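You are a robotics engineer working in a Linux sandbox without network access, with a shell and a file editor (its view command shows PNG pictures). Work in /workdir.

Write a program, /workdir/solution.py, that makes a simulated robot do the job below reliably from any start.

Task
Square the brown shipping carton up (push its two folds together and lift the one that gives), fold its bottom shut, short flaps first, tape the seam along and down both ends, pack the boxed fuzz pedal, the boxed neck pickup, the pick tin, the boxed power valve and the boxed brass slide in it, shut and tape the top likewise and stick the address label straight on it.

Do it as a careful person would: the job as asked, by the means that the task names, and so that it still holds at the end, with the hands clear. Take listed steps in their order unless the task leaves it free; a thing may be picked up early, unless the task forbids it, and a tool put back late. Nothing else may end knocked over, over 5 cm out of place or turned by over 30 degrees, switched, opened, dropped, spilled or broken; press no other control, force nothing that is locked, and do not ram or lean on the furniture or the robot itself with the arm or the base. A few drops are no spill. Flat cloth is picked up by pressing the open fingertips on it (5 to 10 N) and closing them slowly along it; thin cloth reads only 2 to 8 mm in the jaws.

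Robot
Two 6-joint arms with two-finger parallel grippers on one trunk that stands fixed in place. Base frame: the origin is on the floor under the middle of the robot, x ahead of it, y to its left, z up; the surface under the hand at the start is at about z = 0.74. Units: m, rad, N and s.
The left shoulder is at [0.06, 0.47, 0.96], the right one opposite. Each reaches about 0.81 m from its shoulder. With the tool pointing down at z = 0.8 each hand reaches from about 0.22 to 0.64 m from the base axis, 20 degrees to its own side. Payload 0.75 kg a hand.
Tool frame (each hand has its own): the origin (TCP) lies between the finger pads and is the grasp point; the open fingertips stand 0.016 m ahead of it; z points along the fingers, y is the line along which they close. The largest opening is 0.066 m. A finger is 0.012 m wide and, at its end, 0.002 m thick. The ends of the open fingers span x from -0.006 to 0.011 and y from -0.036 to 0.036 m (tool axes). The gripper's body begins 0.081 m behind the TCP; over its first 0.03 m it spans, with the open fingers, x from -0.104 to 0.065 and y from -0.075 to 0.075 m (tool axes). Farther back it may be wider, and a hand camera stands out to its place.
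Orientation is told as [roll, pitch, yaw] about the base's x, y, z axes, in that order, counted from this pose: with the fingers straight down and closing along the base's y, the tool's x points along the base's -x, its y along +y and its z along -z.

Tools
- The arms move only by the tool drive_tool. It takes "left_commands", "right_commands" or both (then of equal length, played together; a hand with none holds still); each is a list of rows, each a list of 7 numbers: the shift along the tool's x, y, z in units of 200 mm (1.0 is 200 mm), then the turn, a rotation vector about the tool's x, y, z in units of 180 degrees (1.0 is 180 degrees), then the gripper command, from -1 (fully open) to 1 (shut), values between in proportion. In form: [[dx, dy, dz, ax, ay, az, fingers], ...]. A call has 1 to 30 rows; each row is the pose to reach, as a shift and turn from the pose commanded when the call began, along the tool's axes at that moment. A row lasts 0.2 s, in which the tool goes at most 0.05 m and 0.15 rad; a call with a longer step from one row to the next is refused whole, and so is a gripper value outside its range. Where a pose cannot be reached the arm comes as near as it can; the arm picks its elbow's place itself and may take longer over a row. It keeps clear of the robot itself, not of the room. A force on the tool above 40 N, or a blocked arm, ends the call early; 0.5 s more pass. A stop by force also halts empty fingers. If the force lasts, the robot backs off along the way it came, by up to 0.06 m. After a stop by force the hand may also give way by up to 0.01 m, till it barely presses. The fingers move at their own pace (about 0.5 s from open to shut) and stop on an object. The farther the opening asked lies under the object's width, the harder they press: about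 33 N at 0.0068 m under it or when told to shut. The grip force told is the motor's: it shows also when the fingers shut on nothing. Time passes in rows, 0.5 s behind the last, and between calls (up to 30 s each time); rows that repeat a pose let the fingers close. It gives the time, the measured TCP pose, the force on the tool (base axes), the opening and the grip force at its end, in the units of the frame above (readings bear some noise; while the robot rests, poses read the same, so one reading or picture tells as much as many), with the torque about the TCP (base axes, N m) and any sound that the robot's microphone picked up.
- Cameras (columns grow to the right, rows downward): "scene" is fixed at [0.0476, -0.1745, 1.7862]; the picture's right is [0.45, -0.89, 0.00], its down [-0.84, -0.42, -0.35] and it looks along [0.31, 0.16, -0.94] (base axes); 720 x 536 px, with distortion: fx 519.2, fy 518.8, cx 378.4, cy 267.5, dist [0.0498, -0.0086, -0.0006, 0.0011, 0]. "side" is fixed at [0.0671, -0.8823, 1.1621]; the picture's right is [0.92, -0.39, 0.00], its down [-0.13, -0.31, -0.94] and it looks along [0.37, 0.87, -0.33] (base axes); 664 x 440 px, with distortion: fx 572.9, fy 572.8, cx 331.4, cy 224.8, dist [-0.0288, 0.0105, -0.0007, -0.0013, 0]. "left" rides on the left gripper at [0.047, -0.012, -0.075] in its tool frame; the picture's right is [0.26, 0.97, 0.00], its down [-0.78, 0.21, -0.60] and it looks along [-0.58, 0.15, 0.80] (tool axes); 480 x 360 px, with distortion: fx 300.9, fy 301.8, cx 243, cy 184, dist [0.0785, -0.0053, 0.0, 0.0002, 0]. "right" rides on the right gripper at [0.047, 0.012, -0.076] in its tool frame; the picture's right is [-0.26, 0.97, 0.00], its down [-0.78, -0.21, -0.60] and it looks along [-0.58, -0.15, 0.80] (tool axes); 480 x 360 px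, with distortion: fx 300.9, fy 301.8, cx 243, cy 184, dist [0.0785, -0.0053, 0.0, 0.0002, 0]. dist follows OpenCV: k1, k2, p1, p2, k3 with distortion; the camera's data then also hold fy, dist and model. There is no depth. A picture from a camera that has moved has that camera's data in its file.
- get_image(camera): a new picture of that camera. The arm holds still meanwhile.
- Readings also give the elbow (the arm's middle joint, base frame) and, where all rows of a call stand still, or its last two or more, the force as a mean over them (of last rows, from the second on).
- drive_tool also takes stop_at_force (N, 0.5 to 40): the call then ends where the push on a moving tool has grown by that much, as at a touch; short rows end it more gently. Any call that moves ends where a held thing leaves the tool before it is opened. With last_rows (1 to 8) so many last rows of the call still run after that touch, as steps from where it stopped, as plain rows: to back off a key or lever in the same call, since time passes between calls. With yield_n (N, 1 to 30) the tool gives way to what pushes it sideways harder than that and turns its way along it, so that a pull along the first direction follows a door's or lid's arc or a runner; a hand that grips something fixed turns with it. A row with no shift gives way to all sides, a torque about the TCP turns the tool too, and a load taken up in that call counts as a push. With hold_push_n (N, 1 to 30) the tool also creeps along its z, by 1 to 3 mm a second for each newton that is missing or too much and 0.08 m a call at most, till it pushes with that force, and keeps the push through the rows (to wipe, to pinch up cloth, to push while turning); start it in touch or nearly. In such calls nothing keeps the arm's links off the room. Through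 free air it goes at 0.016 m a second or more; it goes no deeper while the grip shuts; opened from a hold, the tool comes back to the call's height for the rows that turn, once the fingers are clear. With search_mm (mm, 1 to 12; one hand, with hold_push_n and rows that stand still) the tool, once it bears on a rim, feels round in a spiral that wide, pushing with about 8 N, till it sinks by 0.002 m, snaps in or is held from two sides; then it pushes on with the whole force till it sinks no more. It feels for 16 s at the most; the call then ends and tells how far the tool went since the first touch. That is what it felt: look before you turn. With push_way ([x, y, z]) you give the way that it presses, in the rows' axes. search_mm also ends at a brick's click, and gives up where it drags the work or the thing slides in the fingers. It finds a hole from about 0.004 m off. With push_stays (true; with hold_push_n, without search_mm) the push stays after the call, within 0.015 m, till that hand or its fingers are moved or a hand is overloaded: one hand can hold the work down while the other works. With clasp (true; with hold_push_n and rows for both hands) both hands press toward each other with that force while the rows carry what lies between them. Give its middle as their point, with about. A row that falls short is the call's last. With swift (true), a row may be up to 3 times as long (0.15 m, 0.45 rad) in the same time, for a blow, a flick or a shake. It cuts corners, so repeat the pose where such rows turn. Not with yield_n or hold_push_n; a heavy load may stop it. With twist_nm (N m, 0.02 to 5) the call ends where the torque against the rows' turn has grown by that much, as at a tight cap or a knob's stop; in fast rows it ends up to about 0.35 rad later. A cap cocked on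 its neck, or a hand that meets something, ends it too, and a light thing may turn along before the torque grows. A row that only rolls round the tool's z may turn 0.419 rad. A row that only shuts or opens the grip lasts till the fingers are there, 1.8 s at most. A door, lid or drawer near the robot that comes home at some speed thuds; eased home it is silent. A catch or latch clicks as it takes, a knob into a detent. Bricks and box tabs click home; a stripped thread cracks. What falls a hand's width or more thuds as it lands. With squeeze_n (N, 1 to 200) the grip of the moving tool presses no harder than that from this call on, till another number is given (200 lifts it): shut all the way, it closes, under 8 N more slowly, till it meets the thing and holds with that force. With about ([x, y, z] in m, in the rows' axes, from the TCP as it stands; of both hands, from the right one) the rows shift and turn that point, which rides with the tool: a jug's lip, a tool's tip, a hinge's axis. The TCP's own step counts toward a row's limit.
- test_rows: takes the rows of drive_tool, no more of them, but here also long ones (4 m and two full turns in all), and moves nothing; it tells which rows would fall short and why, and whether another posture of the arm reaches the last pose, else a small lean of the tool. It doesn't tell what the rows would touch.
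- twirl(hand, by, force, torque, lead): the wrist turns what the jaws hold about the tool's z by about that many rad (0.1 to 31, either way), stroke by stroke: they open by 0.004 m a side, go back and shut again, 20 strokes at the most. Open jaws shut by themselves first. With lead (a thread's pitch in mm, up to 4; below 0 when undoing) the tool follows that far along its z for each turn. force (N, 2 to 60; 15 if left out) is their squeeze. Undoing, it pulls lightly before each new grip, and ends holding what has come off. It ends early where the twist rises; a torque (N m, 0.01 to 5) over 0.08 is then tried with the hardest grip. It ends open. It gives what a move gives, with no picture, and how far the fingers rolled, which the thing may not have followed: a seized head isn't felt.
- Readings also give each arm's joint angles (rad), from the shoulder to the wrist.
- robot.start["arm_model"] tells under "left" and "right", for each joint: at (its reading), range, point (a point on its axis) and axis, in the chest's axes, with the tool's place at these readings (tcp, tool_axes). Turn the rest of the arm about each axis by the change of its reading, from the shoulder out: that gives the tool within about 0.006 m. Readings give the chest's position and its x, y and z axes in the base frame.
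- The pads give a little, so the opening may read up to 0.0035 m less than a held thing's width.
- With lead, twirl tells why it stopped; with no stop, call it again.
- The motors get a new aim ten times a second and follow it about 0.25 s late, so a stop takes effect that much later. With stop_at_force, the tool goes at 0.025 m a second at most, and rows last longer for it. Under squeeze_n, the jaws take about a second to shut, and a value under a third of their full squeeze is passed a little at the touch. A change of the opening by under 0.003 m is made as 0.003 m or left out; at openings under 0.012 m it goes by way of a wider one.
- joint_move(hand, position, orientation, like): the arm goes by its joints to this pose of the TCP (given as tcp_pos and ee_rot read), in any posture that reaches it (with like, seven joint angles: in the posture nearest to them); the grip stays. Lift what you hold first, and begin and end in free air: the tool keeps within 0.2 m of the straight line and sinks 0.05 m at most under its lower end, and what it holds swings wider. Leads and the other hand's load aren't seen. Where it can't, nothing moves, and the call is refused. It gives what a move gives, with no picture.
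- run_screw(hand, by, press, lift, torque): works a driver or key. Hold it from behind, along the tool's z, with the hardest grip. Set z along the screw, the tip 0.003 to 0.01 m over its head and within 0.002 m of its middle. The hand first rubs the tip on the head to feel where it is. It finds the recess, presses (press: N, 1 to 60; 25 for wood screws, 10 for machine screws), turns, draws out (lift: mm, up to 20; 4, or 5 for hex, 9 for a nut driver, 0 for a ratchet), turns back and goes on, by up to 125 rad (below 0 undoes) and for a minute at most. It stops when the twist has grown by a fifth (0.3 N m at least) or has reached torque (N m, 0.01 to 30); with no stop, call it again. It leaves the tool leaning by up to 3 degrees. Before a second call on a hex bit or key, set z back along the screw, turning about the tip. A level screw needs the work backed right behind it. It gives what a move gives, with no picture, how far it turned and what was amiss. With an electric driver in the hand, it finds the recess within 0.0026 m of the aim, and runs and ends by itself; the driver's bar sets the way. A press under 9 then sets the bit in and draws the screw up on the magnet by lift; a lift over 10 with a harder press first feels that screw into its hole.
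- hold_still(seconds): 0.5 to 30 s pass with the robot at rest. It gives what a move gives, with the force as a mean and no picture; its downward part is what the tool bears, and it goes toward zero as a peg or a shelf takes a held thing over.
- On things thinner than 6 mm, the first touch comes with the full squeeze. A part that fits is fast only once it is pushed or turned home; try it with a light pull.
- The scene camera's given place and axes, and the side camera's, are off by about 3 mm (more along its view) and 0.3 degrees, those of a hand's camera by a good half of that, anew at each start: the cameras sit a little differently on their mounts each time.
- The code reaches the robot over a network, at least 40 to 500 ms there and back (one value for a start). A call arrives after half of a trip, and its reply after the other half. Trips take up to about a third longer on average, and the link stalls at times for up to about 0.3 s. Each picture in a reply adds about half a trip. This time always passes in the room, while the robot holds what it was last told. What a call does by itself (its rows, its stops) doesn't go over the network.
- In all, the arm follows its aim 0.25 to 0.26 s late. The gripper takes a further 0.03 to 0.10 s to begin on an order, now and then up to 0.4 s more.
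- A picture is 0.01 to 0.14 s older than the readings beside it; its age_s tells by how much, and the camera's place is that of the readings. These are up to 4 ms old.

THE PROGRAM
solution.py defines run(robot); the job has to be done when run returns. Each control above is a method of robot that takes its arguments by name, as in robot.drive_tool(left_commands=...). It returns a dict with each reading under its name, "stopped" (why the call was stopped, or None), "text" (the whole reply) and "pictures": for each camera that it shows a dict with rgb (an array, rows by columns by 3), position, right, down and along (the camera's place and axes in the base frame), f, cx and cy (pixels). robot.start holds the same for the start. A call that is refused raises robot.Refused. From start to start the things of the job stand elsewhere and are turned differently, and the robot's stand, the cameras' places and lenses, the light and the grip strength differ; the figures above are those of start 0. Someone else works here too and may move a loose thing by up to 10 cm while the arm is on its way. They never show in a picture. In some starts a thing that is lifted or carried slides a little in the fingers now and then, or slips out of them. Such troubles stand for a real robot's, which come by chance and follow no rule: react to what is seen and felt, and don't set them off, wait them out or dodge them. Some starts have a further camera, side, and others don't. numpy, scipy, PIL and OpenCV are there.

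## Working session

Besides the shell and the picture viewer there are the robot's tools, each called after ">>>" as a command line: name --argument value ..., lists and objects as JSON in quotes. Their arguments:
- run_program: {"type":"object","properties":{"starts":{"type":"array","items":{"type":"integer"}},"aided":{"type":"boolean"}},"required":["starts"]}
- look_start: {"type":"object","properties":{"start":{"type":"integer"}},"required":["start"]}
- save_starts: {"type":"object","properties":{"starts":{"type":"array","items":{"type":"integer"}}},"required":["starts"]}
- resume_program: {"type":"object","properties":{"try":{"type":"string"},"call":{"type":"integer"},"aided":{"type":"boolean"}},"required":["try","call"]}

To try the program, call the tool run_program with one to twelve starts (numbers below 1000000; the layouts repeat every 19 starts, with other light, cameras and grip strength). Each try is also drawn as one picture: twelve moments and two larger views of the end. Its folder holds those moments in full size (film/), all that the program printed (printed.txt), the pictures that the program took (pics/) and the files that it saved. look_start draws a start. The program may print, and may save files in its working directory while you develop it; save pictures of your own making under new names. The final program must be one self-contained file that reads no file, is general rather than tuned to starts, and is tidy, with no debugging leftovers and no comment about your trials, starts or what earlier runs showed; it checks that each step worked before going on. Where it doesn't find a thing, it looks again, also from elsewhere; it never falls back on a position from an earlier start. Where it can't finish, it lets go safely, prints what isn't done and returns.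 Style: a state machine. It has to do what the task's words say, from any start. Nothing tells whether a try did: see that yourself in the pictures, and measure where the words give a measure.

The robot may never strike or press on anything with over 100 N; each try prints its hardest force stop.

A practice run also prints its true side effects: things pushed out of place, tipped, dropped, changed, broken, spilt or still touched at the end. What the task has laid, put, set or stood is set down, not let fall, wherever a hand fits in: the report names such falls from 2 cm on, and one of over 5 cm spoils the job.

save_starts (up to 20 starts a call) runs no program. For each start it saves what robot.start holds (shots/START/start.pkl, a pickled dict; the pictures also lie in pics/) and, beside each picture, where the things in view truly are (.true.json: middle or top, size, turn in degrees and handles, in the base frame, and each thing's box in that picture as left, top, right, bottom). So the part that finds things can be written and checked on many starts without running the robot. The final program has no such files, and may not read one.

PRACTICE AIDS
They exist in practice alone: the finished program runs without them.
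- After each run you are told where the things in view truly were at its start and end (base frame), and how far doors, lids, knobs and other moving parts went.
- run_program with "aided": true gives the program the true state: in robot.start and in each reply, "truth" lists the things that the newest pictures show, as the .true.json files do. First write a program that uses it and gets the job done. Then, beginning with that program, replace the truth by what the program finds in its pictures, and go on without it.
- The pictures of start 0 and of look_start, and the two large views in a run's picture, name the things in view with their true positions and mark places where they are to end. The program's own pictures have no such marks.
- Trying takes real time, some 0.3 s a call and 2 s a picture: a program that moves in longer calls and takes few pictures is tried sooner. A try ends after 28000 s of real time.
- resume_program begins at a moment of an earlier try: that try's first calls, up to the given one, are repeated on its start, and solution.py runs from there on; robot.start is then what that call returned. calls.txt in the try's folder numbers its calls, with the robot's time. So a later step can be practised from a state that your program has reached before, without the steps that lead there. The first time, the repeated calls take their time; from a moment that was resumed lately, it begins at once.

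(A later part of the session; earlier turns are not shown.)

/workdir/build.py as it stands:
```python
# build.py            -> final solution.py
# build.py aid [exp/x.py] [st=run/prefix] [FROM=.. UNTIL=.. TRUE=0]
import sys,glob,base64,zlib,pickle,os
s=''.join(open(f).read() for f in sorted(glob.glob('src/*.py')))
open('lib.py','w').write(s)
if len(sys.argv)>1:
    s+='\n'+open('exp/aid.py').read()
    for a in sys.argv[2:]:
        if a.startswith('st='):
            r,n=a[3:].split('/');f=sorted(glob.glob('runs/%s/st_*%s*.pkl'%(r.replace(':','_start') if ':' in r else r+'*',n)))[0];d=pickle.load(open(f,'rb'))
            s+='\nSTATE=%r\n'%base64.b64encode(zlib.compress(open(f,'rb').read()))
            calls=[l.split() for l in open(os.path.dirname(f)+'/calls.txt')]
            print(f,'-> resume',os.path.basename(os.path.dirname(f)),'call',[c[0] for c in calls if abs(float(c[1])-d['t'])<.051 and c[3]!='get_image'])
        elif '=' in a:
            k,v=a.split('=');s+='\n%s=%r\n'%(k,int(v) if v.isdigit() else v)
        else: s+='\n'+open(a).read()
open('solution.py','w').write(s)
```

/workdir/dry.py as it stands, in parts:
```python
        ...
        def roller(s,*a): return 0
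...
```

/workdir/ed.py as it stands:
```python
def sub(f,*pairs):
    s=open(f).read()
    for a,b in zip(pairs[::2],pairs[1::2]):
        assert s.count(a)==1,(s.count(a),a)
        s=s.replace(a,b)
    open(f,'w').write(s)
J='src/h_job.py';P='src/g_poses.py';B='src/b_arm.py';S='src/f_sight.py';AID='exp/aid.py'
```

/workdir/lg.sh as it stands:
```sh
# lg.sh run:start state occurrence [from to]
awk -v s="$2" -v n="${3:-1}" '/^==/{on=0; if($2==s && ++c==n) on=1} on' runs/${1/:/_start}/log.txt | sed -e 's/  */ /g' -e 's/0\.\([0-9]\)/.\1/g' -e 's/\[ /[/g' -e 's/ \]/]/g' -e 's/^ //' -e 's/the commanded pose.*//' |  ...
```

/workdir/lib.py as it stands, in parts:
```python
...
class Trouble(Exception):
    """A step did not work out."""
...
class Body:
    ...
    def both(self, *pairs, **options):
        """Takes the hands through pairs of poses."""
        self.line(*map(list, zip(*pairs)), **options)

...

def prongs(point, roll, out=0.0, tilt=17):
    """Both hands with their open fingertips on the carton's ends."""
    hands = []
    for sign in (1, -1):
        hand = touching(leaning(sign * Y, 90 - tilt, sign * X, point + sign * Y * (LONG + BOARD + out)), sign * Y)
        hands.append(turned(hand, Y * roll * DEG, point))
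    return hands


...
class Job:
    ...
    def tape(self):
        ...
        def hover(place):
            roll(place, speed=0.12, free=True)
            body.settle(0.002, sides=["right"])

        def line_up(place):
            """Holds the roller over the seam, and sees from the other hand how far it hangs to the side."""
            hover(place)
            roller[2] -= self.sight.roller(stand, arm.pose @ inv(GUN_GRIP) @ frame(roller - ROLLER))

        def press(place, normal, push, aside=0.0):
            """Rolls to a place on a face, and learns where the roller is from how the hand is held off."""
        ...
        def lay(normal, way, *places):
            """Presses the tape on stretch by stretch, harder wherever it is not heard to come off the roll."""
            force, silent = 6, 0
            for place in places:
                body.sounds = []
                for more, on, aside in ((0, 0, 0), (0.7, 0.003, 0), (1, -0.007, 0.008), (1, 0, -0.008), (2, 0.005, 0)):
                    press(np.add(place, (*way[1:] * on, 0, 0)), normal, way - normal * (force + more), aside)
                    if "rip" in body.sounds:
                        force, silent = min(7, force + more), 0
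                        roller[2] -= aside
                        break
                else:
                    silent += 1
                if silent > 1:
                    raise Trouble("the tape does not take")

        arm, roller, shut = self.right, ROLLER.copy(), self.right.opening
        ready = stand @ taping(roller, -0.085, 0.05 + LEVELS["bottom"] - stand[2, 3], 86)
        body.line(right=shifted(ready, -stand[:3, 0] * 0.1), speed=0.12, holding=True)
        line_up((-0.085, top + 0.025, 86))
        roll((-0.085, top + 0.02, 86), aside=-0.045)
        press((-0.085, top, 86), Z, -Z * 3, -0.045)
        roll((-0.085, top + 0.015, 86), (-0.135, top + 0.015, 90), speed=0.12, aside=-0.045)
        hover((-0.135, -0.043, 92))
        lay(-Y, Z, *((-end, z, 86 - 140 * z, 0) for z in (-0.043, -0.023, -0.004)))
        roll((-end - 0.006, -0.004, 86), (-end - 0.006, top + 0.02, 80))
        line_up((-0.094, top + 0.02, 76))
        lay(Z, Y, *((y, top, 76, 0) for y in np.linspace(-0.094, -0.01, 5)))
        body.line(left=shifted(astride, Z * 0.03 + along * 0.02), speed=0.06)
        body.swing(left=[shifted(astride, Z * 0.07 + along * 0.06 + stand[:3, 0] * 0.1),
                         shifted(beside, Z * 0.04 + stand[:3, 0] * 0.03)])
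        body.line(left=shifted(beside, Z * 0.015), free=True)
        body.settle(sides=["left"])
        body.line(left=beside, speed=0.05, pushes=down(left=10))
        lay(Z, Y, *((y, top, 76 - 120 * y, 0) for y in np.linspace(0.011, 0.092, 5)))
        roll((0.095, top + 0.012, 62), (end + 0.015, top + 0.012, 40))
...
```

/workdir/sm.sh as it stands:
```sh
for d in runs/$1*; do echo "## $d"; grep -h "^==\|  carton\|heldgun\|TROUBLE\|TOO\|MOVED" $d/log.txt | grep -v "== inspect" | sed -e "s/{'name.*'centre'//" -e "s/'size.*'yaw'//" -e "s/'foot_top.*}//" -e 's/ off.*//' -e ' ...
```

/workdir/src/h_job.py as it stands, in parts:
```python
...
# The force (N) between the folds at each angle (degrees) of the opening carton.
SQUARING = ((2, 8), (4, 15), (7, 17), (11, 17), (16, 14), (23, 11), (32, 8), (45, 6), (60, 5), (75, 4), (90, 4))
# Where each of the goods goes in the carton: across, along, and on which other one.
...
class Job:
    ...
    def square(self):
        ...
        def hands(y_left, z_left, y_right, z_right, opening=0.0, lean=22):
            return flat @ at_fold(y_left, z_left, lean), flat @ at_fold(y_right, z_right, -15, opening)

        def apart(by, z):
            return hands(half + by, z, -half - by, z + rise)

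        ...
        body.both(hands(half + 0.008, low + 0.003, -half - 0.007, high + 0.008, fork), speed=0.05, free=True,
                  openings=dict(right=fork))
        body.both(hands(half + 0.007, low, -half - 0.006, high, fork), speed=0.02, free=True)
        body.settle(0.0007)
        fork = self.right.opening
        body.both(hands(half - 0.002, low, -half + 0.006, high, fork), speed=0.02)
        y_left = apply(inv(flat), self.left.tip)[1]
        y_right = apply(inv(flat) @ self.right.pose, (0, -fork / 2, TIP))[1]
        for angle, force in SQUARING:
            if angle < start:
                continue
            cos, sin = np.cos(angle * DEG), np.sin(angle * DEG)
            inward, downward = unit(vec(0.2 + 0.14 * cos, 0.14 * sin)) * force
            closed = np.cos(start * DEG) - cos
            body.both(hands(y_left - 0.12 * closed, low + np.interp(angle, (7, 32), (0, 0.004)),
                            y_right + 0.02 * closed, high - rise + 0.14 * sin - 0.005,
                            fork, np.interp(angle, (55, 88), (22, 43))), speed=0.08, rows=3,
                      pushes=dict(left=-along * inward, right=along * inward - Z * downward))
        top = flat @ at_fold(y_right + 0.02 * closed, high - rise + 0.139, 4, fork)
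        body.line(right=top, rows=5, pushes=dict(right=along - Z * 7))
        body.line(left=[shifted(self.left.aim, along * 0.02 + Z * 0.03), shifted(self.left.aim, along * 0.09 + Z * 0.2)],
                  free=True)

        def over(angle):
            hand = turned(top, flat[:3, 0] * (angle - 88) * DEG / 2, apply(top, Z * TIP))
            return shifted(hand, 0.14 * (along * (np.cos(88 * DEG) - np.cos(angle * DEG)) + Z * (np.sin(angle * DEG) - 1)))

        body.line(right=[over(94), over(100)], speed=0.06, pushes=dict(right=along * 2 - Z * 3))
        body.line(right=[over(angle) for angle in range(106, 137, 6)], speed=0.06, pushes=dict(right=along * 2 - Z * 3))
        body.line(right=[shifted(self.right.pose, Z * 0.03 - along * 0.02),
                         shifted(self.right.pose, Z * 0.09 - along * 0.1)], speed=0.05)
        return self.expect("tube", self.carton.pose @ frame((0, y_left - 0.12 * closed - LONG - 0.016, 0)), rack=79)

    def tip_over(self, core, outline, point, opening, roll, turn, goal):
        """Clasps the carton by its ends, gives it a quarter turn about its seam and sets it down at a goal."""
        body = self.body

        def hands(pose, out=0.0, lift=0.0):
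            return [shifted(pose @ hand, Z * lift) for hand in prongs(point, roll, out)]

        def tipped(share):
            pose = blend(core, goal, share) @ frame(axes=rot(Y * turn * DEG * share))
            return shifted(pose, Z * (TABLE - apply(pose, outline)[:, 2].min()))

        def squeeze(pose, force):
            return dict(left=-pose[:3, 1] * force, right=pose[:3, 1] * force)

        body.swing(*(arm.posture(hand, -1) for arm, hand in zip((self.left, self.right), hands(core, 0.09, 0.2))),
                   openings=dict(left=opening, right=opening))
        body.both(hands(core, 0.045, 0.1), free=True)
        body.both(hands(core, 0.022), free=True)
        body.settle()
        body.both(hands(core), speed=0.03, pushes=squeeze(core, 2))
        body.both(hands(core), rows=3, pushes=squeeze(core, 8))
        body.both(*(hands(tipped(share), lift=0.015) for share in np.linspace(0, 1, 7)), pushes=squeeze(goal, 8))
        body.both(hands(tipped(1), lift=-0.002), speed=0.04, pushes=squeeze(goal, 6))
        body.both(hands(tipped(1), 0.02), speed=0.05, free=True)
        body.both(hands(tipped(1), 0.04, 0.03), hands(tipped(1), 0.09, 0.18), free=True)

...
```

View /workdir/v/a.png

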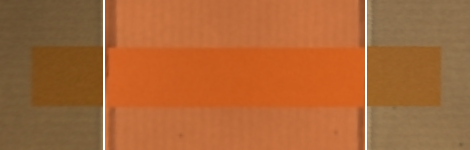

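```bash
cd /workdir && python3 - <<'E'
from ed import *
sub(J,'''            force, silent = 6, 0
''','''            force, lead, silent = 6, 0.0, 0
''','''((0, 0, 0), (0.7, 0.003, 0), (1, -0.007, 0.008), (1, 0, -0.008), (2, 0.005, 0)):
                    press(np.add(place, (*way[1:] * on, 0, 0)), normal''','''((0, 0, 0), (0.7, 0.007, 0), (1, -0.005, 0.008), (1, 0.003, -0.008), (2, 0.01, 0)):
                    press(np.add(place, (*way[1:] * (lead + on), 0, 0)), normal''','''force, silent = min(7, force + more), 0
                        roller[2] -= aside''','''force, lead, silent = min(7, force + more), np.clip(lead + on * 0.7, -0.007, 0.007), 0
                        roller[2] += aside / 2''','''        hover((-0.135, -0.043, 92))
''','''        hover((-0.135, -0.043, 92))
        probed = roller.copy()
''','''        line_up((-0.094, top + 0.02, 76))
''','''        roller[1] = (roller[1] + probed[1]) / 2
        line_up((-0.094, top + 0.02, 76))
''')
E
bash sm.sh 078 | cut -c1-420; bash lg.sh 078:16 square 1
```

```text
## runs/078_start1
|survey: tube [ .405 -.044] 25 2 |centre: tube [ .353 -.038] 2 2 |square: tube [ .357 -.077] 2 78 |stand_up: bottom [.38 .001] 0 88 |fold_short: bottom [ .377 -.003] -5 89 [45 0 87 86.]|fold_long: bottom [ .376 -.011] -9 89 [52 45 88 87.]|turn_to_tape: bottom [ .384 -.003] 64 89 [52 44 88 87.]|tape: heldgun tilt 88 exp 90 | centre [4 4 2.] handle [-90 -14 2.] droop -.5 twist 1.7 gap .0210 bottom [ .382 -.004] 65 89 [
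## runs/078_start13
|survey: tube [ .444 -.083] 2 2 |centre: tube [ .347 -.084] -2 2 |square: tube [ .345 -.12 ] -2 78 |stand_up: tube [ .442 -.024] 1 68 |square: tube [ .448 -.015] -2 84 |stand_up: bottom [ .382 -.035] -1 91 [1 0 0 1.]|fold_short: bottom [ .39 -.036] -5 90 [46 0 87 86.]|fold_long: bottom [ .385 -.042] -11 89 [52 45 87 87.]|turn_to_tape: bottom [ .38 -.036] 65 89 [52 44 87 87.]|tape: heldgun tilt 89 exp 89 | centre [ 5 
## runs/078_start16
|survey: tube [.288 .056] 17 2 |centre: tube [.322 .067] 2 2 |square:TROUBLE stopped in row 3 (left hand): the force on the tool passed its limit at 45 N (the readings are from after the stop); the commanded pose is now the measured one [('square', 834), ('both', 396)]
## runs/078_start17
|survey: tube [.41 .108] 0 2 |centre: tube [.349 .116] 1 2 |square: tube [.346 .085] 0 78 |stand_up: bottom [.372 .045] 0 89 |fold_short: bottom [.367 .038] -3 87 [45 0 88 84.]|fold_long: bottom [.358 .031] -9 87 [52 44 89 88.]|turn_to_tape: bottom [.376 .043] 64 87 [52 44 89 88.]|tape: heldgun tilt 92 exp 90 | centre [-6 -4 -4.] handle [-100 -21 0.] droop 2.2 twist 1.5 gap .0218TROUBLE the tape does not take [('tape
## runs/078_start2
|survey: tube [ .353 -.092] 13 2 |centre: tube [ .336 -.087] 3 2 |centre: tube [ .331 -.086] 1 2 |square: tube [ .331 -.126] 1 78 |stand_up: bottom [ .385 -.035] 18 66 |true_up: bottom [ .377 -.029] -15 89 |true_up: bottom [ .376 -.035] -1 80 |true_up: bottom [ .381 -.033] -3 88 |fold_short: bottom [ .408 -.036] 0 89 [21 -1 84 79.]|true_up: bottom [ .379 -.038] 0 89 [20 -1 84 78.]|fold_short: bottom [ .386 -.042] -8 
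## runs/078_start4
|survey: tube [.494 .006] 5 2 |centre: tube [.407 .014] -1 2 |centre: tube [.398 .015] -1 2 |square: tube [ .395 -.022] 0 78 |stand_up: bottom [ .421 -.001] 1 88 |fold_short: bottom [ .432 -.006] -7 89 [43 -0 87 85.]|fold_long: bottom [ .43 -.014] -11 88 [52 45 88 88.]|turn_to_tape: bottom [ .425 -.003] 66 88 [52 44 88 88.]|tape: heldgun tilt 92 exp 90 | centre [-5 4 -8.] handle [-99 -13 -4.] droop 2.6 twist 1.4 gap 
## runs/078_start5
|survey: tube [.364 .046] 16 2 |centre: tube [.333 .063] 1 2 |square: tube [.33 .022] 0 78 |stand_up: bottom [.379 .003] 2 87 |fold_short: bottom [ .393 -.002] -9 88 [45 -1 88 84.]|fold_long: bottom [ .39 -.01] -12 87 [53 44 89 88.]|turn_to_tape: bottom [ .385 -.001] 66 87 [53 44 89 88.]|tape: heldgun tilt 91 exp 90 | centre [-10 8 -8.] handle [-104 -9 -5.] droop 1.9 twist 1.5 gap .0219TROUBLE the tape does not take 
## runs/078_start9
|survey: tube [ .342 -.081] 11 2 |centre: tube [ .333 -.042] 2 2 |centre: tube [ .331 -.036] 0 2 |square: tube [ .328 -.079] -1 79 |stand_up: bottom [ .39 -.004] 15 73 |true_up: bottom [.384 .005] -6 89 |fold_short: bottom [ .382 -.005] -12 90 [47 -0 86 86.]|true_up: bottom [ .375 -.006] 2 87 [46 -0 88 84.]|fold_long: bottom [ .368 -.014] -3 87 [53 45 89 88.]|turn_to_tape: bottom [ .378 -.006] 65 87 [53 45 89 88.]|ta
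== 62.4
45 square:813 | l[.31 .248 .861] e[1 0 1] F[0 1 2] g.0000 | r[.32 -.117 .859] e[-1 -2 -1] F[-2 -3 1] g.0000 
46 square:814 | l[.309 .248 .801] e[1 0 1] F[2 0 2] g.0000 | r[.319 -.115 .803] e[-2 0 3] F[2 1 2] g.0000 
47 square:815 | l[.309 .248 .755] e[1 -1 3] F[0 -1 1] g.0000 | r[.321 -.113 .753] e[0 2 1] F[1 0 2] g.0000 
48 square:816 | l[.309 .248 .739] e[1 -1 2] F[-5 5 10] g.0000 | r[.32 -.115 .738] e[-1 0 1] F[-7 -9 11] g.0000 
49 square:819 | l[.308 .249 .743] e[0 0 -2] F[3 -1 -5] g.0000 | r[.318 -.118 .751] e[-4 -3 -7] F[0 0 -4] g.0000 
50 square:820 | l[.311 .247 .744] e[3 0 0] F[-2 2 1] g.0000 | r[.324 -.097 .76] e[3 2 3] F[-4 -4 2] g.0260 
51 square:822 | l[.312 .245 .744] e[3 -1 3] F[0 1 3] g.0000 | r[.325 -.095 .752] e[5 4 3] F[-2 -2 2] g.0260 
52 square:823 | l[.307 .246 .74] e[-2 1 -2] F[1 0 1] g.0000 | r[.32 -.098 .749] e[-1 0 0] F[1 0 2] g.0260 
53 square:823 | l[.308 .246 .74] e[-1 0 -1] F[-1 1 -2] g.0000 | r[.32 -.1 .747] e[-1 -2 -2] F[-1 -3 2] g.0260 
54 square:823 | l[.31 .246 .74] e[1 0 -1] F[3 -1 -2] g.0000 | r[.321 -.098 .749] e[0 1 0] F[-2 -2 1] g.0260 
55 square:825 | l[.309 .239 .741] e[0 3 0] F[-3 4 2] g.0000 | r[.322 -.09 .747] e[1 -4 -2] F[-3 -7 3] g.0262 
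56 square:834 | l[.307 .239 .74] e[-2 0 -1] F[2 3 0] g.0000 | r[.321 -.09 .748] e[0 1 -1] F[4 -1 -3] g.0269 
57 square:834 | l[.307 .238 .741] e[-2 -1 0] F[1 10 -1] g.0000 | r[.319 -.09 .752] e[-2 0 -2] F[2 -7 -3] g.0275 
58 square:834 | l[.306 .237 .741] e[-3 -2 0] F[-2 16 0] g.0000 | r[.319 -.091 .759] e[-2 -1 -2] F[2 -13 -3] g.0279 
59 square:834 | l[.308 .236 .742] e[-1 -1 0] F[-1 15 0] g.0000 | r[.317 -.091 .767] e[-4 -1 -3] F[-1 -15 -3] g.0281 
60 square:834 | l[.307 .235 .742] e[-2 0 -1] F[-2 15 -1] g.0000 | r[.318 -.091 .779] e[-3 -1 -4] F[1 -13 -2] g.0279 
61 square:834 | l[.309 .233 .743] e[-1 3 -1] F[-3 13 -3] g.0000 | r[.317 -.092 .794] e[-3 -3 -5] F[1 -12 -3] g.0277 
62 square:834 | l[.31 .228 .743] e[0 7 -3] F[-4 13 0] g.0000 | r[.319 -.094 .813] e[-2 -6 -5] F[-1 -11 -1] g.0275 
63 square:834 | l[.313 .219 .741] e[2 15 -4] F[-7 20 6] g.0000 | r[.323 -.096 .837] e[3 -11 -6] F[0 -14 -1] g.0277 
64 square:834 | l[.319 .204 .74] e[8 24 -5] F[-7 28 12] g.0000 | r[.332 -.104 .86] e[12 -23 -5] F[0 -19 3] g.0286 
65 square:834 | l[.329 .184 .739] e[17 33 -6] F[0 0 1] g.0000 | r[.353 -.117 .877] e[33 -42 -2] F[2 -2 4] g.0267 stopped in row 3 (left hand): the for
TROUBLE in row 3 (left hand): the force on the tool passed its limit at 45 N (the readings are from after the stop); 
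@ backW=178 leftW=2 rightW=2 | [.341, .091, .779] -86.0 22
agreed 1662, 'right': 892, 'scene': 483} [.602 .048 .465 -1.322 -.981 1.978] [-.145 .15 .225 -.346 .903 -2.995]
```

```bash
cd /workdir && for r in runs/078_start* runs/073_start*; do echo -n "$r "; grep -A24 "^== square" $r/log.txt | grep "square:" | awk '{print $3}' | uniq -c | sort -nr | head -1 | awk '{print $2}' > /tmp/k; grep " $(cat /tmp/k) " $r/log.txt | head -11 | python3 -c "
import sys,re
o=[]
for l in sys.stdin:
    e=re.findall(r'e\[\s*(-?\d+)\s+(-?\d+)\s+(-?\d+)\]',l)
    if len(e)==2: o.append(int(e[0][1])-int(e[1][1]))
print(o)"; done; bash lg.sh 078:2 stand_up 1;  bash lg.sh 078:13 stand_up 1; bash lg.sh 078:5 stand_up 1
```

```text
runs/078_start1 [-1, -1, -1, -1, -1, 0, 2, 4, 5, 5, 2]
runs/078_start13 [0, -2, -2, -2, -1, 0, 1, 3, 4, 5, 4]
runs/078_start16 [-1, -1, -1, 0, 1, 6, 13, 26, 47, 75]
runs/078_start17 [-1, -1, -2, -1, -1, 0, 1, 2, 2, 2, 1]
runs/078_start2 [-1, -1, -1, -2, -1, -1, 1, 3, 3, 5, 4]
runs/078_start4 [-1, -2, -2, -1, -1, 1, 3, 4, 4, 5, 1]
runs/078_start5 [-2, -2, -2, -3, -3, -1, -1, 2, 1, 3, 2]
runs/078_start9 [0, -1, -2, -2, -1, 0, 2, 3, 4, 4, 1]
runs/073_start0 [-1, -2, -1, -1, -1, 1, 1, 4, 4, 5, 4]
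runs/073_start13 [0, -2, -2, -1, 0, 0, 1, 4, 5, 6, 1]
runs/073_start16 [-1, -1, -1, 0, 2, 5, 12, 26, 3, 2, 3]
runs/073_start2 [0, -1, -1, -1, -1, 0, 1, 3, 3, 3, 0]
runs/073_start4 [-1, -2, -2, -1, 2, 6, 13, 26, 47, 3, 2]
runs/073_start8 [0, -2, -2, -1, -1, 0, 0, 1, 1, 2, 0]
== 102.7
85 tip_over:867 | l[.326 .062 1.051] e[-2 -1 1] F[2 -3 -1] g.0659 | r[.361 -.336 1.055] e[2 -2 1] F[0 1 1] g.0659 
86 tip_over:867 | l[.326 .062 1.051] e[-2 -1 1] F[3 -3 -2] g.0659 | r[.336 -.33 1.05] e[2 -2 0] F[1 1 1] g.0659 
87 tip_over:869 | l[.331 .018 .949] e[2 0 -1] F[-3 4 1] g.0659 | r[.334 -.284 .95] e[0 -1 0] F[2 -1 1] g.0659 
88 tip_over:870 | l[.331 -.006 .85] e[2 -1 0] F[-1 4 2] g.0659 | r[.336 -.26 .852] e[2 1 2] F[-2 -2 2] g.0659 
89 tip_over:871 | l[.331 -.006 .849] e[2 -1 -1] F[3 -3 -3] g.0659 | r[.335 -.26 .85] e[1 0 0] F[1 0 1] g.0659 
90 tip_over:871 | l[.327 -.005 .85] e[-2 0 0] F[3 -2 -4] g.0659 | r[.333 -.26 .85] e[0 0 0] F[1 1 0] g.0659 
91 tip_over:871 | l[.329 -.005 .85] e[0 0 0] F[0 0 -3] g.0659 
92 tip_over:872 | l[.329 -.026 .851] e[0 1 1] F[-3 8 4] g.0658 | r[.338 -.242 .849] e[5 -4 -1] F[-1 -5 -1] g.0659 
93 tip_over:873 | l[.326 -.029 .853] e[-4 -2 3] F[-2 11 4] g.0657 | r[.338 -.239 .851] e[5 -1 1] F[1 -7 1] g.0659 
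94 tip_over:874 | l[.404 .062 .879] e[-12 -10 3] F[-6 5 2] g.0659 | r[.412 -.133 .873] e[-4 6 -3] F[-2 -5 2] g.0659 
95 tip_over:875 | l[.409 .065 .864] e[-7 -8 5] F[-5 5 4] g.0659 | r[.413 -.133 .859] e[-3 6 0] F[-2 -5 3] g.0658 
96 tip_over:876 | l[.415 .091 .861] e[-1 -1 0] F[5 -2 -3] g.0659 | r[.414 -.159 .856] e[-2 0 -5] F[4 1 -3] g.0659 
97 tip_over:877 | l[.414 .164 1.041] e[-2 2 0] F[0 0 -4] g.0659 | r[.415 -.23 1.039] e[-1 -1 -2] F[1 0 -3] g.0659 
== 102.0
75 tip_over:867 | l[.351 .069 1.051] e[-1 0 1] F[3 -4 -1] g.0661 | r[.339 -.322 1.049] e[1 0 -1] F[0 1 1] g.0661 
76 tip_over:869 | l[.349 .024 .95] e[-1 0 0] F[-3 4 2] g.0661 | r[.34 -.277 .951] e[0 0 1] F[1 -1 0] g.0661 
77 tip_over:870 | l[.352 -0. .852] e[2 -1 2] F[-2 3 2] g.0661 | r[.344 -.255 .851] e[3 0 1] F[-2 0 2] g.0661 
78 tip_over:871 | l[.351 -0. .85] e[1 -2 0] F[1 -1 2] g.0661 | r[.341 -.254 .85] e[0 0 0] F[2 0 1] g.0661 
79 tip_over:871 | l[.35 .001 .849] e[0 0 -1] F[2 -2 -4] g.0661 
80 tip_over:871 | l[.35 0. .85] e[0 -1 0] F[3 -2 -4] g.0661 
81 tip_over:872 | l[.349 -.02 .851] e[0 1 1] F[-3 9 5] g.0661 | r[.346 -.236 .849] e[4 -3 -1] F[-2 -4 1] g.0661 
82 tip_over:873 | l[.346 -.024 .851] e[-3 -3 1] F[-2 10 4] g.0658 | r[.346 -.233 .85] e[4 0 0] F[-1 -7 3] g.0661 
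83 tip_over:874 | l[.411 .065 .881] e[-5 -8 5] F[-4 5 3] g.0658 | r[.407 -.132 .873] e[-9 7 -3] F[-5 -6 4] g.0661 
84 tip_over:875 | l[.414 .067 .867] e[-2 -6 8] F[-3 4 6] g.0658 | r[.407 -.132 .855] e[-9 7 -4] F[-5 -6 4] g.0661 
85 tip_over:876 | l[.416 .093 .86] e[0 0 -1] F[5 -1 -4] g.0661 | r[.414 -.16 .856] e[-2 -1 -5] F[4 2 -3] g.0661 
86 tip_over:877 | l[.417 .165 1.039] e[1 2 -2] F[0 0 -3] g.0661 | r[.416 -.231 1.039] e[0 -3 -2] F[1 1 -3] g.0661 
== 88.7
76 tip_over:867 | l[.329 .212 1.051] e[-1 0 1] F[4 -2 -2] g.0658 | r[.33 -.18 1.05] e[0 0 0] F[3 1 1] g.0659 
77 tip_over:869 | l[.329 .166 .951] e[-1 0 1] F[2 0 2] g.0658 | r[.33 -.135 .95] e[0 0 0] F[-4 -1 1] g.0659 
78 tip_over:870 | l[.332 .142 .852] e[2 -2 2] F[-1 0 3] g.0658 | r[.331 -.111 .851] e[1 1 1] F[-2 -2 2] g.0659 
79 tip_over:871 | l[.329 .143 .848] e[-1 -1 -2] F[0 0 0] g.0658 | r[.331 -.111 .85] e[1 1 0] F[1 1 2] g.0659 
80 tip_over:871 | l[.331 .145 .849] e[1 1 -1] F[2 0 -4] g.0658 | r[.329 -.112 .848] e[-1 0 -2] F[1 2 -5] g.0659 
81 tip_over:871 | l[.33 .143 .851] e[0 0 1] F[-1 1 0] g.0658 | r[.33 -.112 .852] e[0 0 2] F[1 1 -1] g.0659 
82 tip_over:872 | l[.331 .121 .852] e[1 0 2] F[-4 8 6] g.0656 | r[.335 -.093 .85] e[5 -3 0] F[-1 -7 2] g.0659 
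83 tip_over:873 | l[.331 .12 .852] e[1 -1 2] F[-4 10 4] g.0654 | r[.339 -.092 .851] e[9 -2 1] F[-1 -8 3] g.0659 
84 tip_over:874 | l[.411 .102 .874] e[-5 -4 -2] F[-5 7 1] g.0658 | r[.415 -.105 .874] e[-1 1 -2] F[-5 -8 1] g.0659 
85 tip_over:875 | l[.414 .103 .86] e[-2 -3 1] F[-3 5 4] g.0656 | r[.416 -.105 .858] e[0 1 -1] F[-3 -6 2] g.0659 
86 tip_over:876 | l[.414 .126 .857] e[-2 0 -4] F[4 -2 -3] g.0658 | r[.416 -.125 .857] e[0 1 -4] F[4 2 -4] g.0659 
87 tip_over:877 | l[.417 .197 1.04] e[1 2 -1] F[1 -1 -2] g.0658 | r[.415 -.197 1.04] e[-1 -2 -1] F[-1 0 -2] g.0659 
```

```bash
cd /workdir && python3 - <<'E'
from ed import *
sub(J,'''SQUARING = ((2, 8), (4, 15), (7, 17), (11, 17), (16, 14), (23, 11), (32, 8)''','''SQUARING = ((2, 8), (4, 17), (7, 21), (11, 21), (16, 17), (23, 12), (32, 8)''',
'''        for angle, force in SQUARING:
            if angle < start:
                continue
            cos, sin''','''
        def open_to(angle, force):
            """Tells how far the left fold has been pushed in, and by how much the folds hold the hands apart."""
            cos, sin''','''                      pushes=dict(left=-along * inward, right=along * inward - Z * downward))
''','''                      pushes=dict(left=-along * inward, right=along * inward - Z * downward))
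            return closed, (self.left.miss - self.right.miss) @ along

        for angle, force in (step for step in SQUARING if step[0] >= start):
            for harder in (force, 23, 27, 30):
                closed, stuck = open_to(angle, harder)
                if angle > 35 or stuck < angle / 5000:
                    break
            else:
                open_to(start, 5)
                body.both(apart(0.01, 0.012), speed=0.05)
                raise Trouble("the carton does not open")
''','''        body.both(*(hands(tipped(share), lift=0.015) for share in np.linspace(0, 1, 7)), pushes=squeeze(goal, 8))
''','''        body.both(hands(core, lift=0.015), pushes=squeeze(core, 8))
        body.both(*(hands(tipped(share), lift=0.015) for share in np.linspace(0, 1, 7)[1:4]), pushes=squeeze(goal, 8))
        body.both(*(hands(tipped(share), lift=0.015) for share in np.linspace(0, 1, 7)[4:]), pushes=squeeze(goal, 8))
''')
E
sed -i 's/^        body.both(\*(hands(tipped(share), lift=0.015) for share in np.linspace(0, 1, 7)\[4:\])/&/' src/h_job.py
ls runs/078_start2/st_*stand_up*; python3 build.py aid st=078:2/1027_stand_up VERB=tip_over UNTIL="fold_short true_up square"
```

```text
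runs/078_start2/st_01027_stand_up.pkl
runs/078_start2/st_01027_stand_up.pkl -> resume 078_start2 call ['81']
```

>>> resume_program --try "078_start2" --call 81 --aided true

```text
start 2: the program ran to its end; ended at 138 s after 38 calls; force stops 0; side effects: none; picture: runs/086_start2/film.png
truly, at the start (base frame, m): brown shipping carton middle [0.337, -0.022, 0.742], turned -77.0 degrees; boxed fuzz pedal middle [0.465, 0.257, 0.768], turned -88.0 degrees; brown shipping carton inside top [0.294, -0.033, 0.813], turned -77.0 degrees; boxed neck pickup middle [0.382, 0.262, 0.759], turned -93.0 degrees; pick tin middle [0.3, 0.272, 0.754], turned -85.0 degrees; boxed power valve middle [0.445, 0.159, 0.762], turned 1.0 degrees; boxed brass slide middle [0.315, 0.17, 0.759], turned -4.0 degrees; address label middle [0.312, -0.5, 0.815], turned -90.0 degrees; order tray middle [0.38, 0.222, 0.746], turned -90.0 degrees; brown shipping carton left top flap middle [0.41, 0.026, 0.748], turned to 0.0 degrees (shut 90.0, open 0.0); brown shipping carton left wall middle [0.33, 0.007, 0.748], turned to 2.0 degrees (shut 90.0, open 0.0); brown shipping carton front top flap middle [0.421, -0.002, 0.742], turned to 0.0 degrees (shut 90.0, open 0.0); patch plug middle [0.498, 0.366, 0.75], turned -90.0 degrees; brown shipping carton left bottom flap middle [0.25, -0.012, 0.748], turned to 0.0 degrees (shut 90.0, open 0.0); brown shipping carton front bottom flap middle [0.253, -0.042, 0.742], turned to 0.0 degrees (shut 90.0, open 0.0); patch plug middle [0.498, 0.406, 0.75], turned -90.0 degrees
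truly, at the end (base frame, m): brown shipping carton middle [0.386, 0.038, 0.749], turned -87.0 degrees; boxed fuzz pedal middle [0.465, 0.258, 0.768], turned -88.0 degrees; brown shipping carton inside top [0.342, 0.03, 0.82], turned -87.0 degrees; boxed neck pickup middle [0.382, 0.264, 0.759], turned -93.0 degrees; pick tin middle [0.3, 0.274, 0.754], turned -85.0 degrees; boxed power valve middle [0.444, 0.161, 0.762], turned 1.0 degrees; boxed brass slide middle [0.314, 0.172, 0.759], turned -4.0 degrees; address label middle [0.312, -0.5, 0.815], turned -90.0 degrees; brown shipping carton left wall middle [0.383, 0.09, 0.809], turned to 49.5 degrees (shut 90.0, open 0.0); brown shipping carton left bottom flap middle [0.301, 0.084, 0.808], turned to 1.5 degrees (shut 90.0, open 0.0); brown shipping carton back bottom flap middle [0.305, -0.065, 0.852], turned to 0.2 degrees (shut 90.0, open 0.0); brown shipping carton left top flap middle [0.465, 0.094, 0.809], turned to 0.0 degrees (shut 90.0, open 0.0); brown shipping carton back wall middle [0.391, -0.06, 0.852], turned to 130.5 degrees (shut 90.0, open 0.0); red tape gun middle [0.403, -0.344, 0.769], turned -1.0 degrees; brown shipping carton right bottom flap middle [0.312, -0.117, 0.792], turned to 0.1 degrees (shut 90.0, open 0.0); order tray middle [0.379, 0.225, 0.746], turned -90.0 degrees
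truly, parts that move: brown shipping carton left top flap turns from 90 (shut) to 0 (open) degrees: 0 at the start, 0 to 0 on the way, 0 at the end; brown shipping carton left wall turns from 90 (shut) to 0 (open) degrees: 2 at the start, 2 to 135 on the way, 49.5 at the end; brown shipping carton front top flap turns from 90 (shut) to 0 (open) degrees: 0 at the start, 0 to 0.1 on the way, 0.1 at the end; brown shipping carton left bottom flap turns from 90 (shut) to 0 (open) degrees: 0 at the start, 0 to 1.5 on the way, 1.5 at the end; brown shipping carton front bottom flap turns from 90 (shut) to 0 (open) degrees: 0 at the start, 0 to 0.1 on the way, 0.1 at the end; brown shipping carton back bottom flap turns from 90 (shut) to 0 (open) degrees: 0 at the start, 0 to 0.2 on the way, 0.2 at the end; brown shipping carton back wall turns from 90 (shut) to 0 (open) degrees: 178 at the start, 45 to 178 on the way, 130.5 at the end; brown shipping carton back top flap turns from 90 (shut) to 0 (open) degrees: 0 at the start, 0 to 0.1 on the way, 0.1 at the end
```

```bash
cd /workdir && sed -e 's/  */ /g' runs/086_start2/log.txt | cut -c1-170; grep -A1 "^== stand_up" runs/073*/log.txt | head -0; bash sm.sh 073 | grep -o "## .*\|square: [^|]*|stand_up: [^|]*"
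```

```text
== stand_up 102.7
 1 109.4 tip_over:879 | l[0.327 0.063 1.051] e[-1 0 1] F[ 3 -3 -2] g0.0659 | r[ 0.361 -0.336 1.054] e[ 1 -2 0] F[1 0 0] g0.0659 
 2 110.2 tip_over:879 | l[0.327 0.063 1.051] e[-1 0 1] F[ 2 -4 -2] g0.0659 | r[ 0.336 -0.33 1.05 ] e[ 1 -1 0] F[0 0 1] g0.0659 
 3 111.6 tip_over:881 | l[0.331 0.017 0.95 ] e[ 2 -1 0] F[-2 3 2] g0.0659 | r[ 0.333 -0.284 0.951] e[-1 0 1] F[0 1 2] g0.0659 
 #5 backW=102 leftW=78 rightW=78 | [0.331, -0.111, 0.742] -89.0 0
 6 113.3 tip_over:882 | l[ 0.331 -0.005 0.85 ] e[2 0 0] F[-1 3 3] g0.0659 | r[ 0.337 -0.26 0.852] e[3 0 2] F[-1 0 3] g0.0659 
 #8 backW=102 leftW=78 rightW=78 | [0.331, -0.111, 0.742] -89.0 0
 9 114.4 tip_over:883 | l[ 0.33 -0.005 0.849] e[ 0 0 -1] F[ 2 -2 -1] g0.0659 | r[ 0.334 -0.26 0.85 ] e[0 0 0] F[2 0 2] g0.0659 
 10 116.0 tip_over:884 | l[ 0.33 -0.027 0.851] e[0 0 1] F[-2 8 5] g0.0658 | r[ 0.339 -0.242 0.849] e[ 5 -4 -1] F[ 0 -4 1] g0.0659 
 #12 backW=101 leftW=79 rightW=79 | [0.335, -0.117, 0.742] -88.0 0
 13 117.4 tip_over:885 | l[ 0.324 -0.031 0.852] e[-5 -4 2] F[-4 11 4] g0.0658 | r[ 0.338 -0.239 0.851] e[4 0 1] F[ 1 -7 2] g0.0659 
 #15 backW=94 leftW=86 rightW=86 | [0.333, -0.13, 0.742] -87.0 0
 16 118.5 tip_over:886 | l[ 0.324 -0.031 0.862] e[-6 -4 -3] F[ 2 4 -6] g0.0657 | r[ 0.334 -0.239 0.864] e[ 1 0 -1] F[ 2 -8 -4] g0.0659 
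 #18 backW=94 leftW=86 rightW=86 | [0.33, -0.132, 0.753] -87.0 1
 19 120.8 tip_over:887 | l[0.373 0.02 0.916] e[-7 -3 -2] F[-4 8 2] g0.0658 | r[ 0.381 -0.188 0.916] e[-1 0 -3] F[-4 -6 1] g0.0659 
 #21 backW=114 leftW=66 rightW=66 | [0.364, -0.053, 0.808] -82.0 16
 22 123.0 tip_over:888 | l[0.401 0.058 0.88 ] e[-15 -15 4] F[-4 1 2] g0.0659 | r[ 0.405 -0.126 0.877] e[-11 13 1] F[-4 -2 2] g0.0659 
 #24 backW=132 leftB=2 leftW=48 rightW=48 | [0.39, 0.025, 0.755] -88.0 8
 25 124.6 tip_over:889 | l[0.405 0.059 0.864] e[-11 -14 5] F[-2 1 3] g0.0659 | r[ 0.406 -0.126 0.858] e[-10 12 -1] F[-4 -2 3] g0.0659 
 #27 backW=137 leftB=2 leftW=43 | [0.386, 0.036, 0.762] -87.0 12
 28 126.1 tip_over:890 | l[0.414 0.091 0.861] e[-2 -2 0] F[ 4 -4 -4] g0.0659 | r[ 0.414 -0.158 0.857] e[-2 0 -4] F[ 4 2 -3] g0.0659 
 #30 backW=138 leftB=2 leftW=42 | [0.386, 0.037, 0.754] -87.0 7
 31 128.4 tip_over:891 | l[0.415 0.165 1.041] e[-1 2 0] F[-1 -1 -3] g0.0659 | r[ 0.415 -0.231 1.039] e[-1 -3 -2] F[ 0 1 -3] g0.0659 
 #33 backW=130 leftB=2 leftW=50 rightW=50 | [0.386, 0.038, 0.749] -87.0 4
== inspect 128.4
 34 135.5 watch:740 | l[0.47 0.254 1.074] e[-4 1 0] F[ 1 0 -1] g0.0659 | r[ 0.501 -0.351 1.082] e[-3 -2 1] F[ 0 0 -3] g0.0659 
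 35 137.7 watch:740 | l[0.357 0.222 1.09 ] e[-1 2 0] F[ 1 -1 -2] g0.0659 | r[ 0.332 -0.281 1.092] e[-1 0 1] F[ 1 -1 -3] g0.0659 
 carton tube [ 0.388 -0.009] 3 50 [0 0 0 0] off [0.008 0.024] 4
## runs/073_start0
square: tube [ .312 -.014] -9 78 |stand_up: bottom [.368 .005] -2 89 
## runs/073_start13
square: tube [ .347 -.115] -1 79 |stand_up: bottom [ .377 -.033] 1 88 
## runs/073_start16
square: tube [.318 .045] 2 79 |stand_up: bottom [.374 .002] 3 87 
## runs/073_start2
square: tube [ .33 -.111] 0 78 |stand_up: tube [ .437 -.035] 0 68 
## runs/073_start4
square: tube [ .396 -.004] 1 78 |stand_up: bottom [ .411 -0 ] 11 78 
## runs/073_start8
square: tube [.345 .075] -1 78 |stand_up: bottom [.367 .043] -1 89 
```

```bash
cd /workdir && cat dry.py | head -90; python3 - <<'E'
from ed import *
sub(J,'''        body.both(hands(core, lift=0.015), pushes=squeeze(core, 8))
        body.both(*(hands(tipped(share), lift=0.015) for share in np.linspace(0, 1, 7)[1:4]), pushes=squeeze(goal, 8))
        body.both(*(hands(tipped(share), lift=0.015) for share in np.linspace(0, 1, 7)[4:]), pushes=squeeze(goal, 8))
''','''        body.both(*(hands(tipped(share), lift=0.015) for share in np.linspace(0, 1, 7)), pushes=squeeze(goal, 8))
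''')
sub(P,'out=0.0, tilt=17','out=0.0, tilt=7')
E
python3 build.py aid >/dev/null; time python3 dry.py 0 2 4 13 17 2>&1 | cut -c1-600
```

```text
# dry.py [starts...] : run solution.py (aid build) against an ideal kinematic robot and report clearances
import pickle,sys,io,contextlib,traceback,os,collections
import numpy as np
from scipy.spatial.transform import Rotation
os.environ['DRY']='1';src=open('solution.py').read().replace('trail = rubbing *','trail = 0 *');LAY=pickle.load(open('layouts.pkl','rb'));os.chdir('v')
LIM=float(os.environ.get('LIM',.006))
def boxpts(x,y,z,n=(3,3,2)): return np.array(np.meshgrid(*[np.linspace(*r,k) for r,k in zip((x,y,z),n)])).reshape(3,-1).T
def hand(g):
    P={}
    P['finger']=np.array([(sx*w,s*(g/2+t*k),-b) for b,w,t in((-.016,.006,.002),(-.003,.0095,.006),(.01,.013,.01),(.035,.021,.02),(.05,.025,.023),(.078,.025,.023)) for s in(1,-1) for sx in(1,0,-1) for k in(0,1)])
    P['rail']=boxpts((-.017,.017),(-.075,.075),(-.1,-.078),(2,11,2))
    P['d405']=boxpts((-.115,-.05),(-.03,.03),(-.135,-.095),(4,3,2));P['cam']=boxpts((.045,.065),(-.025,.025),(-.095,-.072),(2,3,2))
    P['wrist']=boxpts((-.035,.035),(-.035,.035),(-.23,-.1),(2,2,5));return P
def sdbox(p,c,h):
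    d=np.abs(p-c)-h;return np.linalg.norm(np.maximum(d,0),axis=1)+np.minimum(d.max(1),0)
def sdcyl(p,c,r,h):
    d=np.c_[np.linalg.norm(p[:,:2]-c[:2],axis=1)-r,np.abs(p[:,2]-c[2])-h];return np.linalg.norm(np.maximum(d,0),axis=1)+np.minimum(d.max(1),0)
A=np.array;SEEN=set()
def one(start):
    ns={};exec(compile(src,'solution.py','exec'),ns);F=ns['flat_frame'];ap=ns['apply'];inv=ns['inv'];DEG=ns['DEG']
    st=pickle.load(open('../shots/%s/start.pkl'%start,'rb'));L=LAY[int(start)]
    T=A(L['order tray']['centre'][:2]) if 'order tray' in L else A(L['address label']['centre'][:2])+(.068,.722)
    g=L.get('red tape gun');G=F(*g['centre'][:2],.769,g['yaw']*DEG) if g else F(T[0]+.01,T[1]-.57,.769,4*DEG)
    goods={n:F(T[0]+x,T[1]+y,.744+ns['GOODS'][n][2],w*DEG) for n,x,y,w in(('pedal',.085,.035,-88),('pickup',.002,.04,-93),('tin',-.08,.05,-85),('valve',.065,-.063,1),('slide',-.065,-.052,-4))}
    card=F(T[0]+.2775,T[1]-.295,.74,-14.4*DEG)@ns['frame'](axes=ns['rot'](A([0,27.5*DEG,0])))
    gunpts=np.r_[[(.038+.054*np.cos(a),.011+.054*np.sin(a),z) for a in np.arange(0,6.28,.4) for z in(-.028,.028)],[(.1415+.011*np.cos(a),-.049+.011*np.sin(a),z) for a in np.arange(0,6.28,.8) for z in(-.026,.026)],boxpts((-.153,-.025),(-.029,-.007),(-.012,.012),(5,2,2))]
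    def gunsd(p):
        p=ap(inv(G),p);return np.minimum.reduce([sdcyl(p,A([.038,.011,0]),.054,.029),sdcyl(p,A([.1415,-.049,0]),.012,.028),sdbox(p,A([-.089,-.018,0]),A([.064,.011,.012])),sdbox(p,A([.06,-.025,0]),A([.075,.02,.029]))])
    obst={'table':lambda p:sdbox(p,A([T[0]+.31,0,.64]),A([.5,2,.1])),'platform':lambda p:sdbox(p,A([-.12,0,.745]),A([.3,.8,.1])),'tray':lambda p:sdbox(p,A([*T,.746]),A([.135,.11,.006])),
          'feeder':lambda p:sdbox(p,A([T[0]-.03,T[1]-.722,.777]),A([.059,.06,.0375])),'card':lambda p:sdbox(ap(inv(card),p),A([.01,0,.15]),A([.01,.212,.15]))}
    worst={}
    class Dry:
        long_flaps=(0,0)
        def __init__(s,b): pass
        def tray(s,*a): return F(*T,.74,0)
        def carton(s,e,last):
            c=L.get('brown shipping carton')
            if last is None and c: return ns['Carton']('tube',F(*c['centre'][:2],.74,(c['yaw']+90)*DEG)@ns['frame']((0,-.07,0)),2)
            if os.environ.get('RACK') and e.stance=='bottom' and last.stance=='tube': return e._replace(rack=78,pose=e.pose@F(.01,0,0,.2))
            if os.environ.get('RACK') and e.stance=='tube' and e.rack>70 and last.rack<10: return e._replace(rack=50,pose=e.pose@F(.0,0.03,0,.1))
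            if os.environ.get('RACK') and e.flaps[0]==50 and last.flaps[0]<=0: return e._replace(flaps=(24,0,87,78))
            return e
        def gun(s,*a): return G
        def good(s,n,*a): return goods[n]
        def held_label(s,g): return g
        def roller(s,*a): return 0
        def label(s,*a): return F(T[0]-.068,T[1]-.722,.815,0)
    ns['TrueSight']=Dry;ns['calibrate']=lambda b,v:{'left':999,'right':999,'scene':999};ns['TRUE']=1;ns['STIFFNESS']*=1000
    class Fake:
        Refused=ValueError
        def __init__(s):
            s.arms={k:ns['Arm'](st,k) for k in ns['SIDES']};s.t=0;s.g={k:.066 for k in s.arms};s.calls=0;s.state=''
            if ns.get('STATE'):
                import zlib,base64;d=pickle.loads(zlib.decompress(base64.b64decode(ns['STATE'])))['arms']
                for k,a in s.arms.items(): a.q=d[k]['q'];s.g[k]=d[k]['opening'];a.offset=d[k]['offset']
            s.start={**st,**s.reply()}
        def reply(s):
            r={'stopped':None,'time_s':round(s.t,1),'text':'','heard':'rip snap'}
            for k,a in s.arms.items():
                P=a.forward(a.q);r[k+'_tcp_pos']=P[:3,3];r[k+'_ee_rot']=Rotation.from_matrix(P[:3,:3]@np.diag([-1.,1,-1])).as_euler('xyz')
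                r[k+'_joint angles']=np.insert(a.q,2,0);r[k+'_ft_force']=np.zeros(3);r[k+'_finger_gap']=s.g[k];r[k+'_grasp_force']=0;r[k+'_ft_torque']=np.zeros(3)
            return r
        def note(s,key,d):
            fr=[x for x in traceback.extract_stack() if x.filename=='solution.py' and x.name not in('f','play','line','both','swing','settle','fingers','move','roll','lay','bear','press','hover')][-1]
            key=(s.state+('T' if s.job.carton and s.job.carton.stance=='top' else ''),)+key
            if d<worst.get(key,(9,))[0]: worst[key]=(d,fr.lineno)
        def check(s):
            job=s.job;H={k:{n:ap(a.forward(a.q+a.offset),p) for n,p in hand(s.g[k]).items()} for k,a in s.arms.items()};O=dict(obst)
            held=job.right.weight>3
            if held: H['right']['gun']=ap(s.arms['right'].forward(s.arms['right'].q+s.arms['right'].offset)@inv(ns['GUN_GRIP']),gunpts)
            else: O['gun']=gunsd
            for n in job.to_pack: O[n]=lambda p,n=n:sdbox(ap(inv(goods[n]),p),A([0,0,-ns['GOODS'][n][2]/2]),A(ns['GOODS'][n])/2)
            if job.carton is not None and job.carton.pose[2,3]>.8 and s.state in('fold_short','fold_long','tape','label'):
                C=job.carton.pose;O['carton']=lambda p:sdbox(ap(inv(C),p),A([0,0,-.1]),A([.074,.104,.1]))
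            for k in H:
                for n,p in H[k].items():
                    for o,sd in O.items():
                        if n=='finger' and(o in('table','carton') or o=='gun' and s.state=='tape' or s.state=='pack' and o in('tray',job.to_pack[0])): continue
                        d=sd(p).min()
                        if d<LIM-.009*(n=='gun' and o=='table')-.004*(o=='carton')-.005*(o=='carton' and n=='gun')-.004*(o=='tray' and n=='finger'): s.note((k[0],n,o),d)
            a,b=(np.vstack(list(H[k].values())) for k in H)
            if np.linalg.norm(a.mean(0)-b.mean(0))<.4:
                d=np.linalg.norm(a[:,None]-b[None],axis=2).min()
                if d<LIM+.012: s.note(('hands',),d-.012)
        def drive_tool(s,left_commands=None,right_commands=None,**o):
            s.calls+=1;P={k:a.forward(a.q) for k,a in s.arms.items()};rows={k:r for k,r in(('left',left_commands),('right',right_commands)) if r};n=len(list(rows.values())[0])
            for i in range(n):
                for k in rows:
                    a=s.arms[k];r=rows[k][i];q,e=a.solve(P[k]@ns['frame'](A(r[:3])*.2,ns['rot'](A(r[3:6])*np.pi)),a.q);j=abs(q-a.q).max();a.q=q;s.g[k]=(1-r[6])*.033
                    if s.state=='pack' and k=='left' and r[6]==1: s.g[k]=ns['GOODS'][s.job.to_pack[0]][1]
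start 0 [0.33  0.322] dry ok: 732 s, 344 calls
    square r-finger-gun 2@817
    stand_up r-cam-gun -4@884; r-wrist-feeder 2@884
    fold_short l-rail-carton -2@969
    lay_down r-rail-gun -4@887; r-cam-gun -3@887; r-finger-gun 2@888
    set_upright r-rail-gun -3@882; l-cam-slide -7@888; r-cam-gun 3@888
    fold_shortT l-rail-carton -2@969
    labelT r-finger-feeder -0@1202; hands 1@1227
start 2 [0.38  0.222] dry ok: 740 s, 346 calls
    stand_up r-wrist-feeder 2@884
    fold_short l-rail-carton -2@969
    set_upright l-rail-pedal 3@884; l-cam-slide 5@887
    fold_shortT l-rail-carton -2@969
    labelT r-finger-feeder -0@1202; hands 1@1227
start 4 [0.48  0.322] dry ok: 740 s, 345 calls
    stand_up r-rail-gun 4@887
    fold_short l-rail-carton -2@969
    tape r-slack- 16@1031
    set_upright r-rail-gun -5@884
    fold_shortT l-rail-carton -2@969
    tapeT r-slack- 16@1031
    labelT r-finger-feeder -0@1202; hands 1@1227
start 13 [0.43  0.222] dry ok: 743 s, 348 calls
    fold_short l-rail-carton -2@969
    tape r-slack- 18@1031
    fold_shortT l-rail-carton -2@969
    tapeT r-slack- 18@1031
    labelT r-finger-feeder -0@1202; hands 1@1227
start 17 [0.43  0.422] dry ok: 748 s, 345 calls
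    stand_up r-rail-gun 4@887
    fold_short l-rail-carton -2@969
    lay_down r-wrist-feeder 3@887
    set_upright r-rail-gun -5@884; r-cam-gun -3@888
    fold_shortT l-rail-carton -2@969
    labelT r-finger-feeder -0@1202; hands 1@1227
817 body.both(apart(0.01, -0.003), speed=0.03)
882 body.both(hands(core, 0.022), free=True)
884 body.both(hands(core), speed=0.03, pushes=squeeze(core, 2))
887 body.both(hands(tipped(1), lift=-0.002), speed=0.04, pushes=squeeze(goal, 6))
888 body.both(hands(tipped(1), 0.02), speed=0.05, free=True)
969 move([straddling(40, -0.001), straddling(52, -0.001)], speed=0.08, pushes=down(left=4))
1031 body.line(right=way[0] @ frame((0, 0, -0.07)), openings=dict(right=0.04), free=True)
1202 body.line(right=label @ under_label(0, 0.036), speed=0.03)
1227 body.line(right=shifted(hand, Z * 0.007), rows=4, openings=dict(right=[0.016]))
real	1m33.750s
user	1m32.391s
sys	0m0.704s
```

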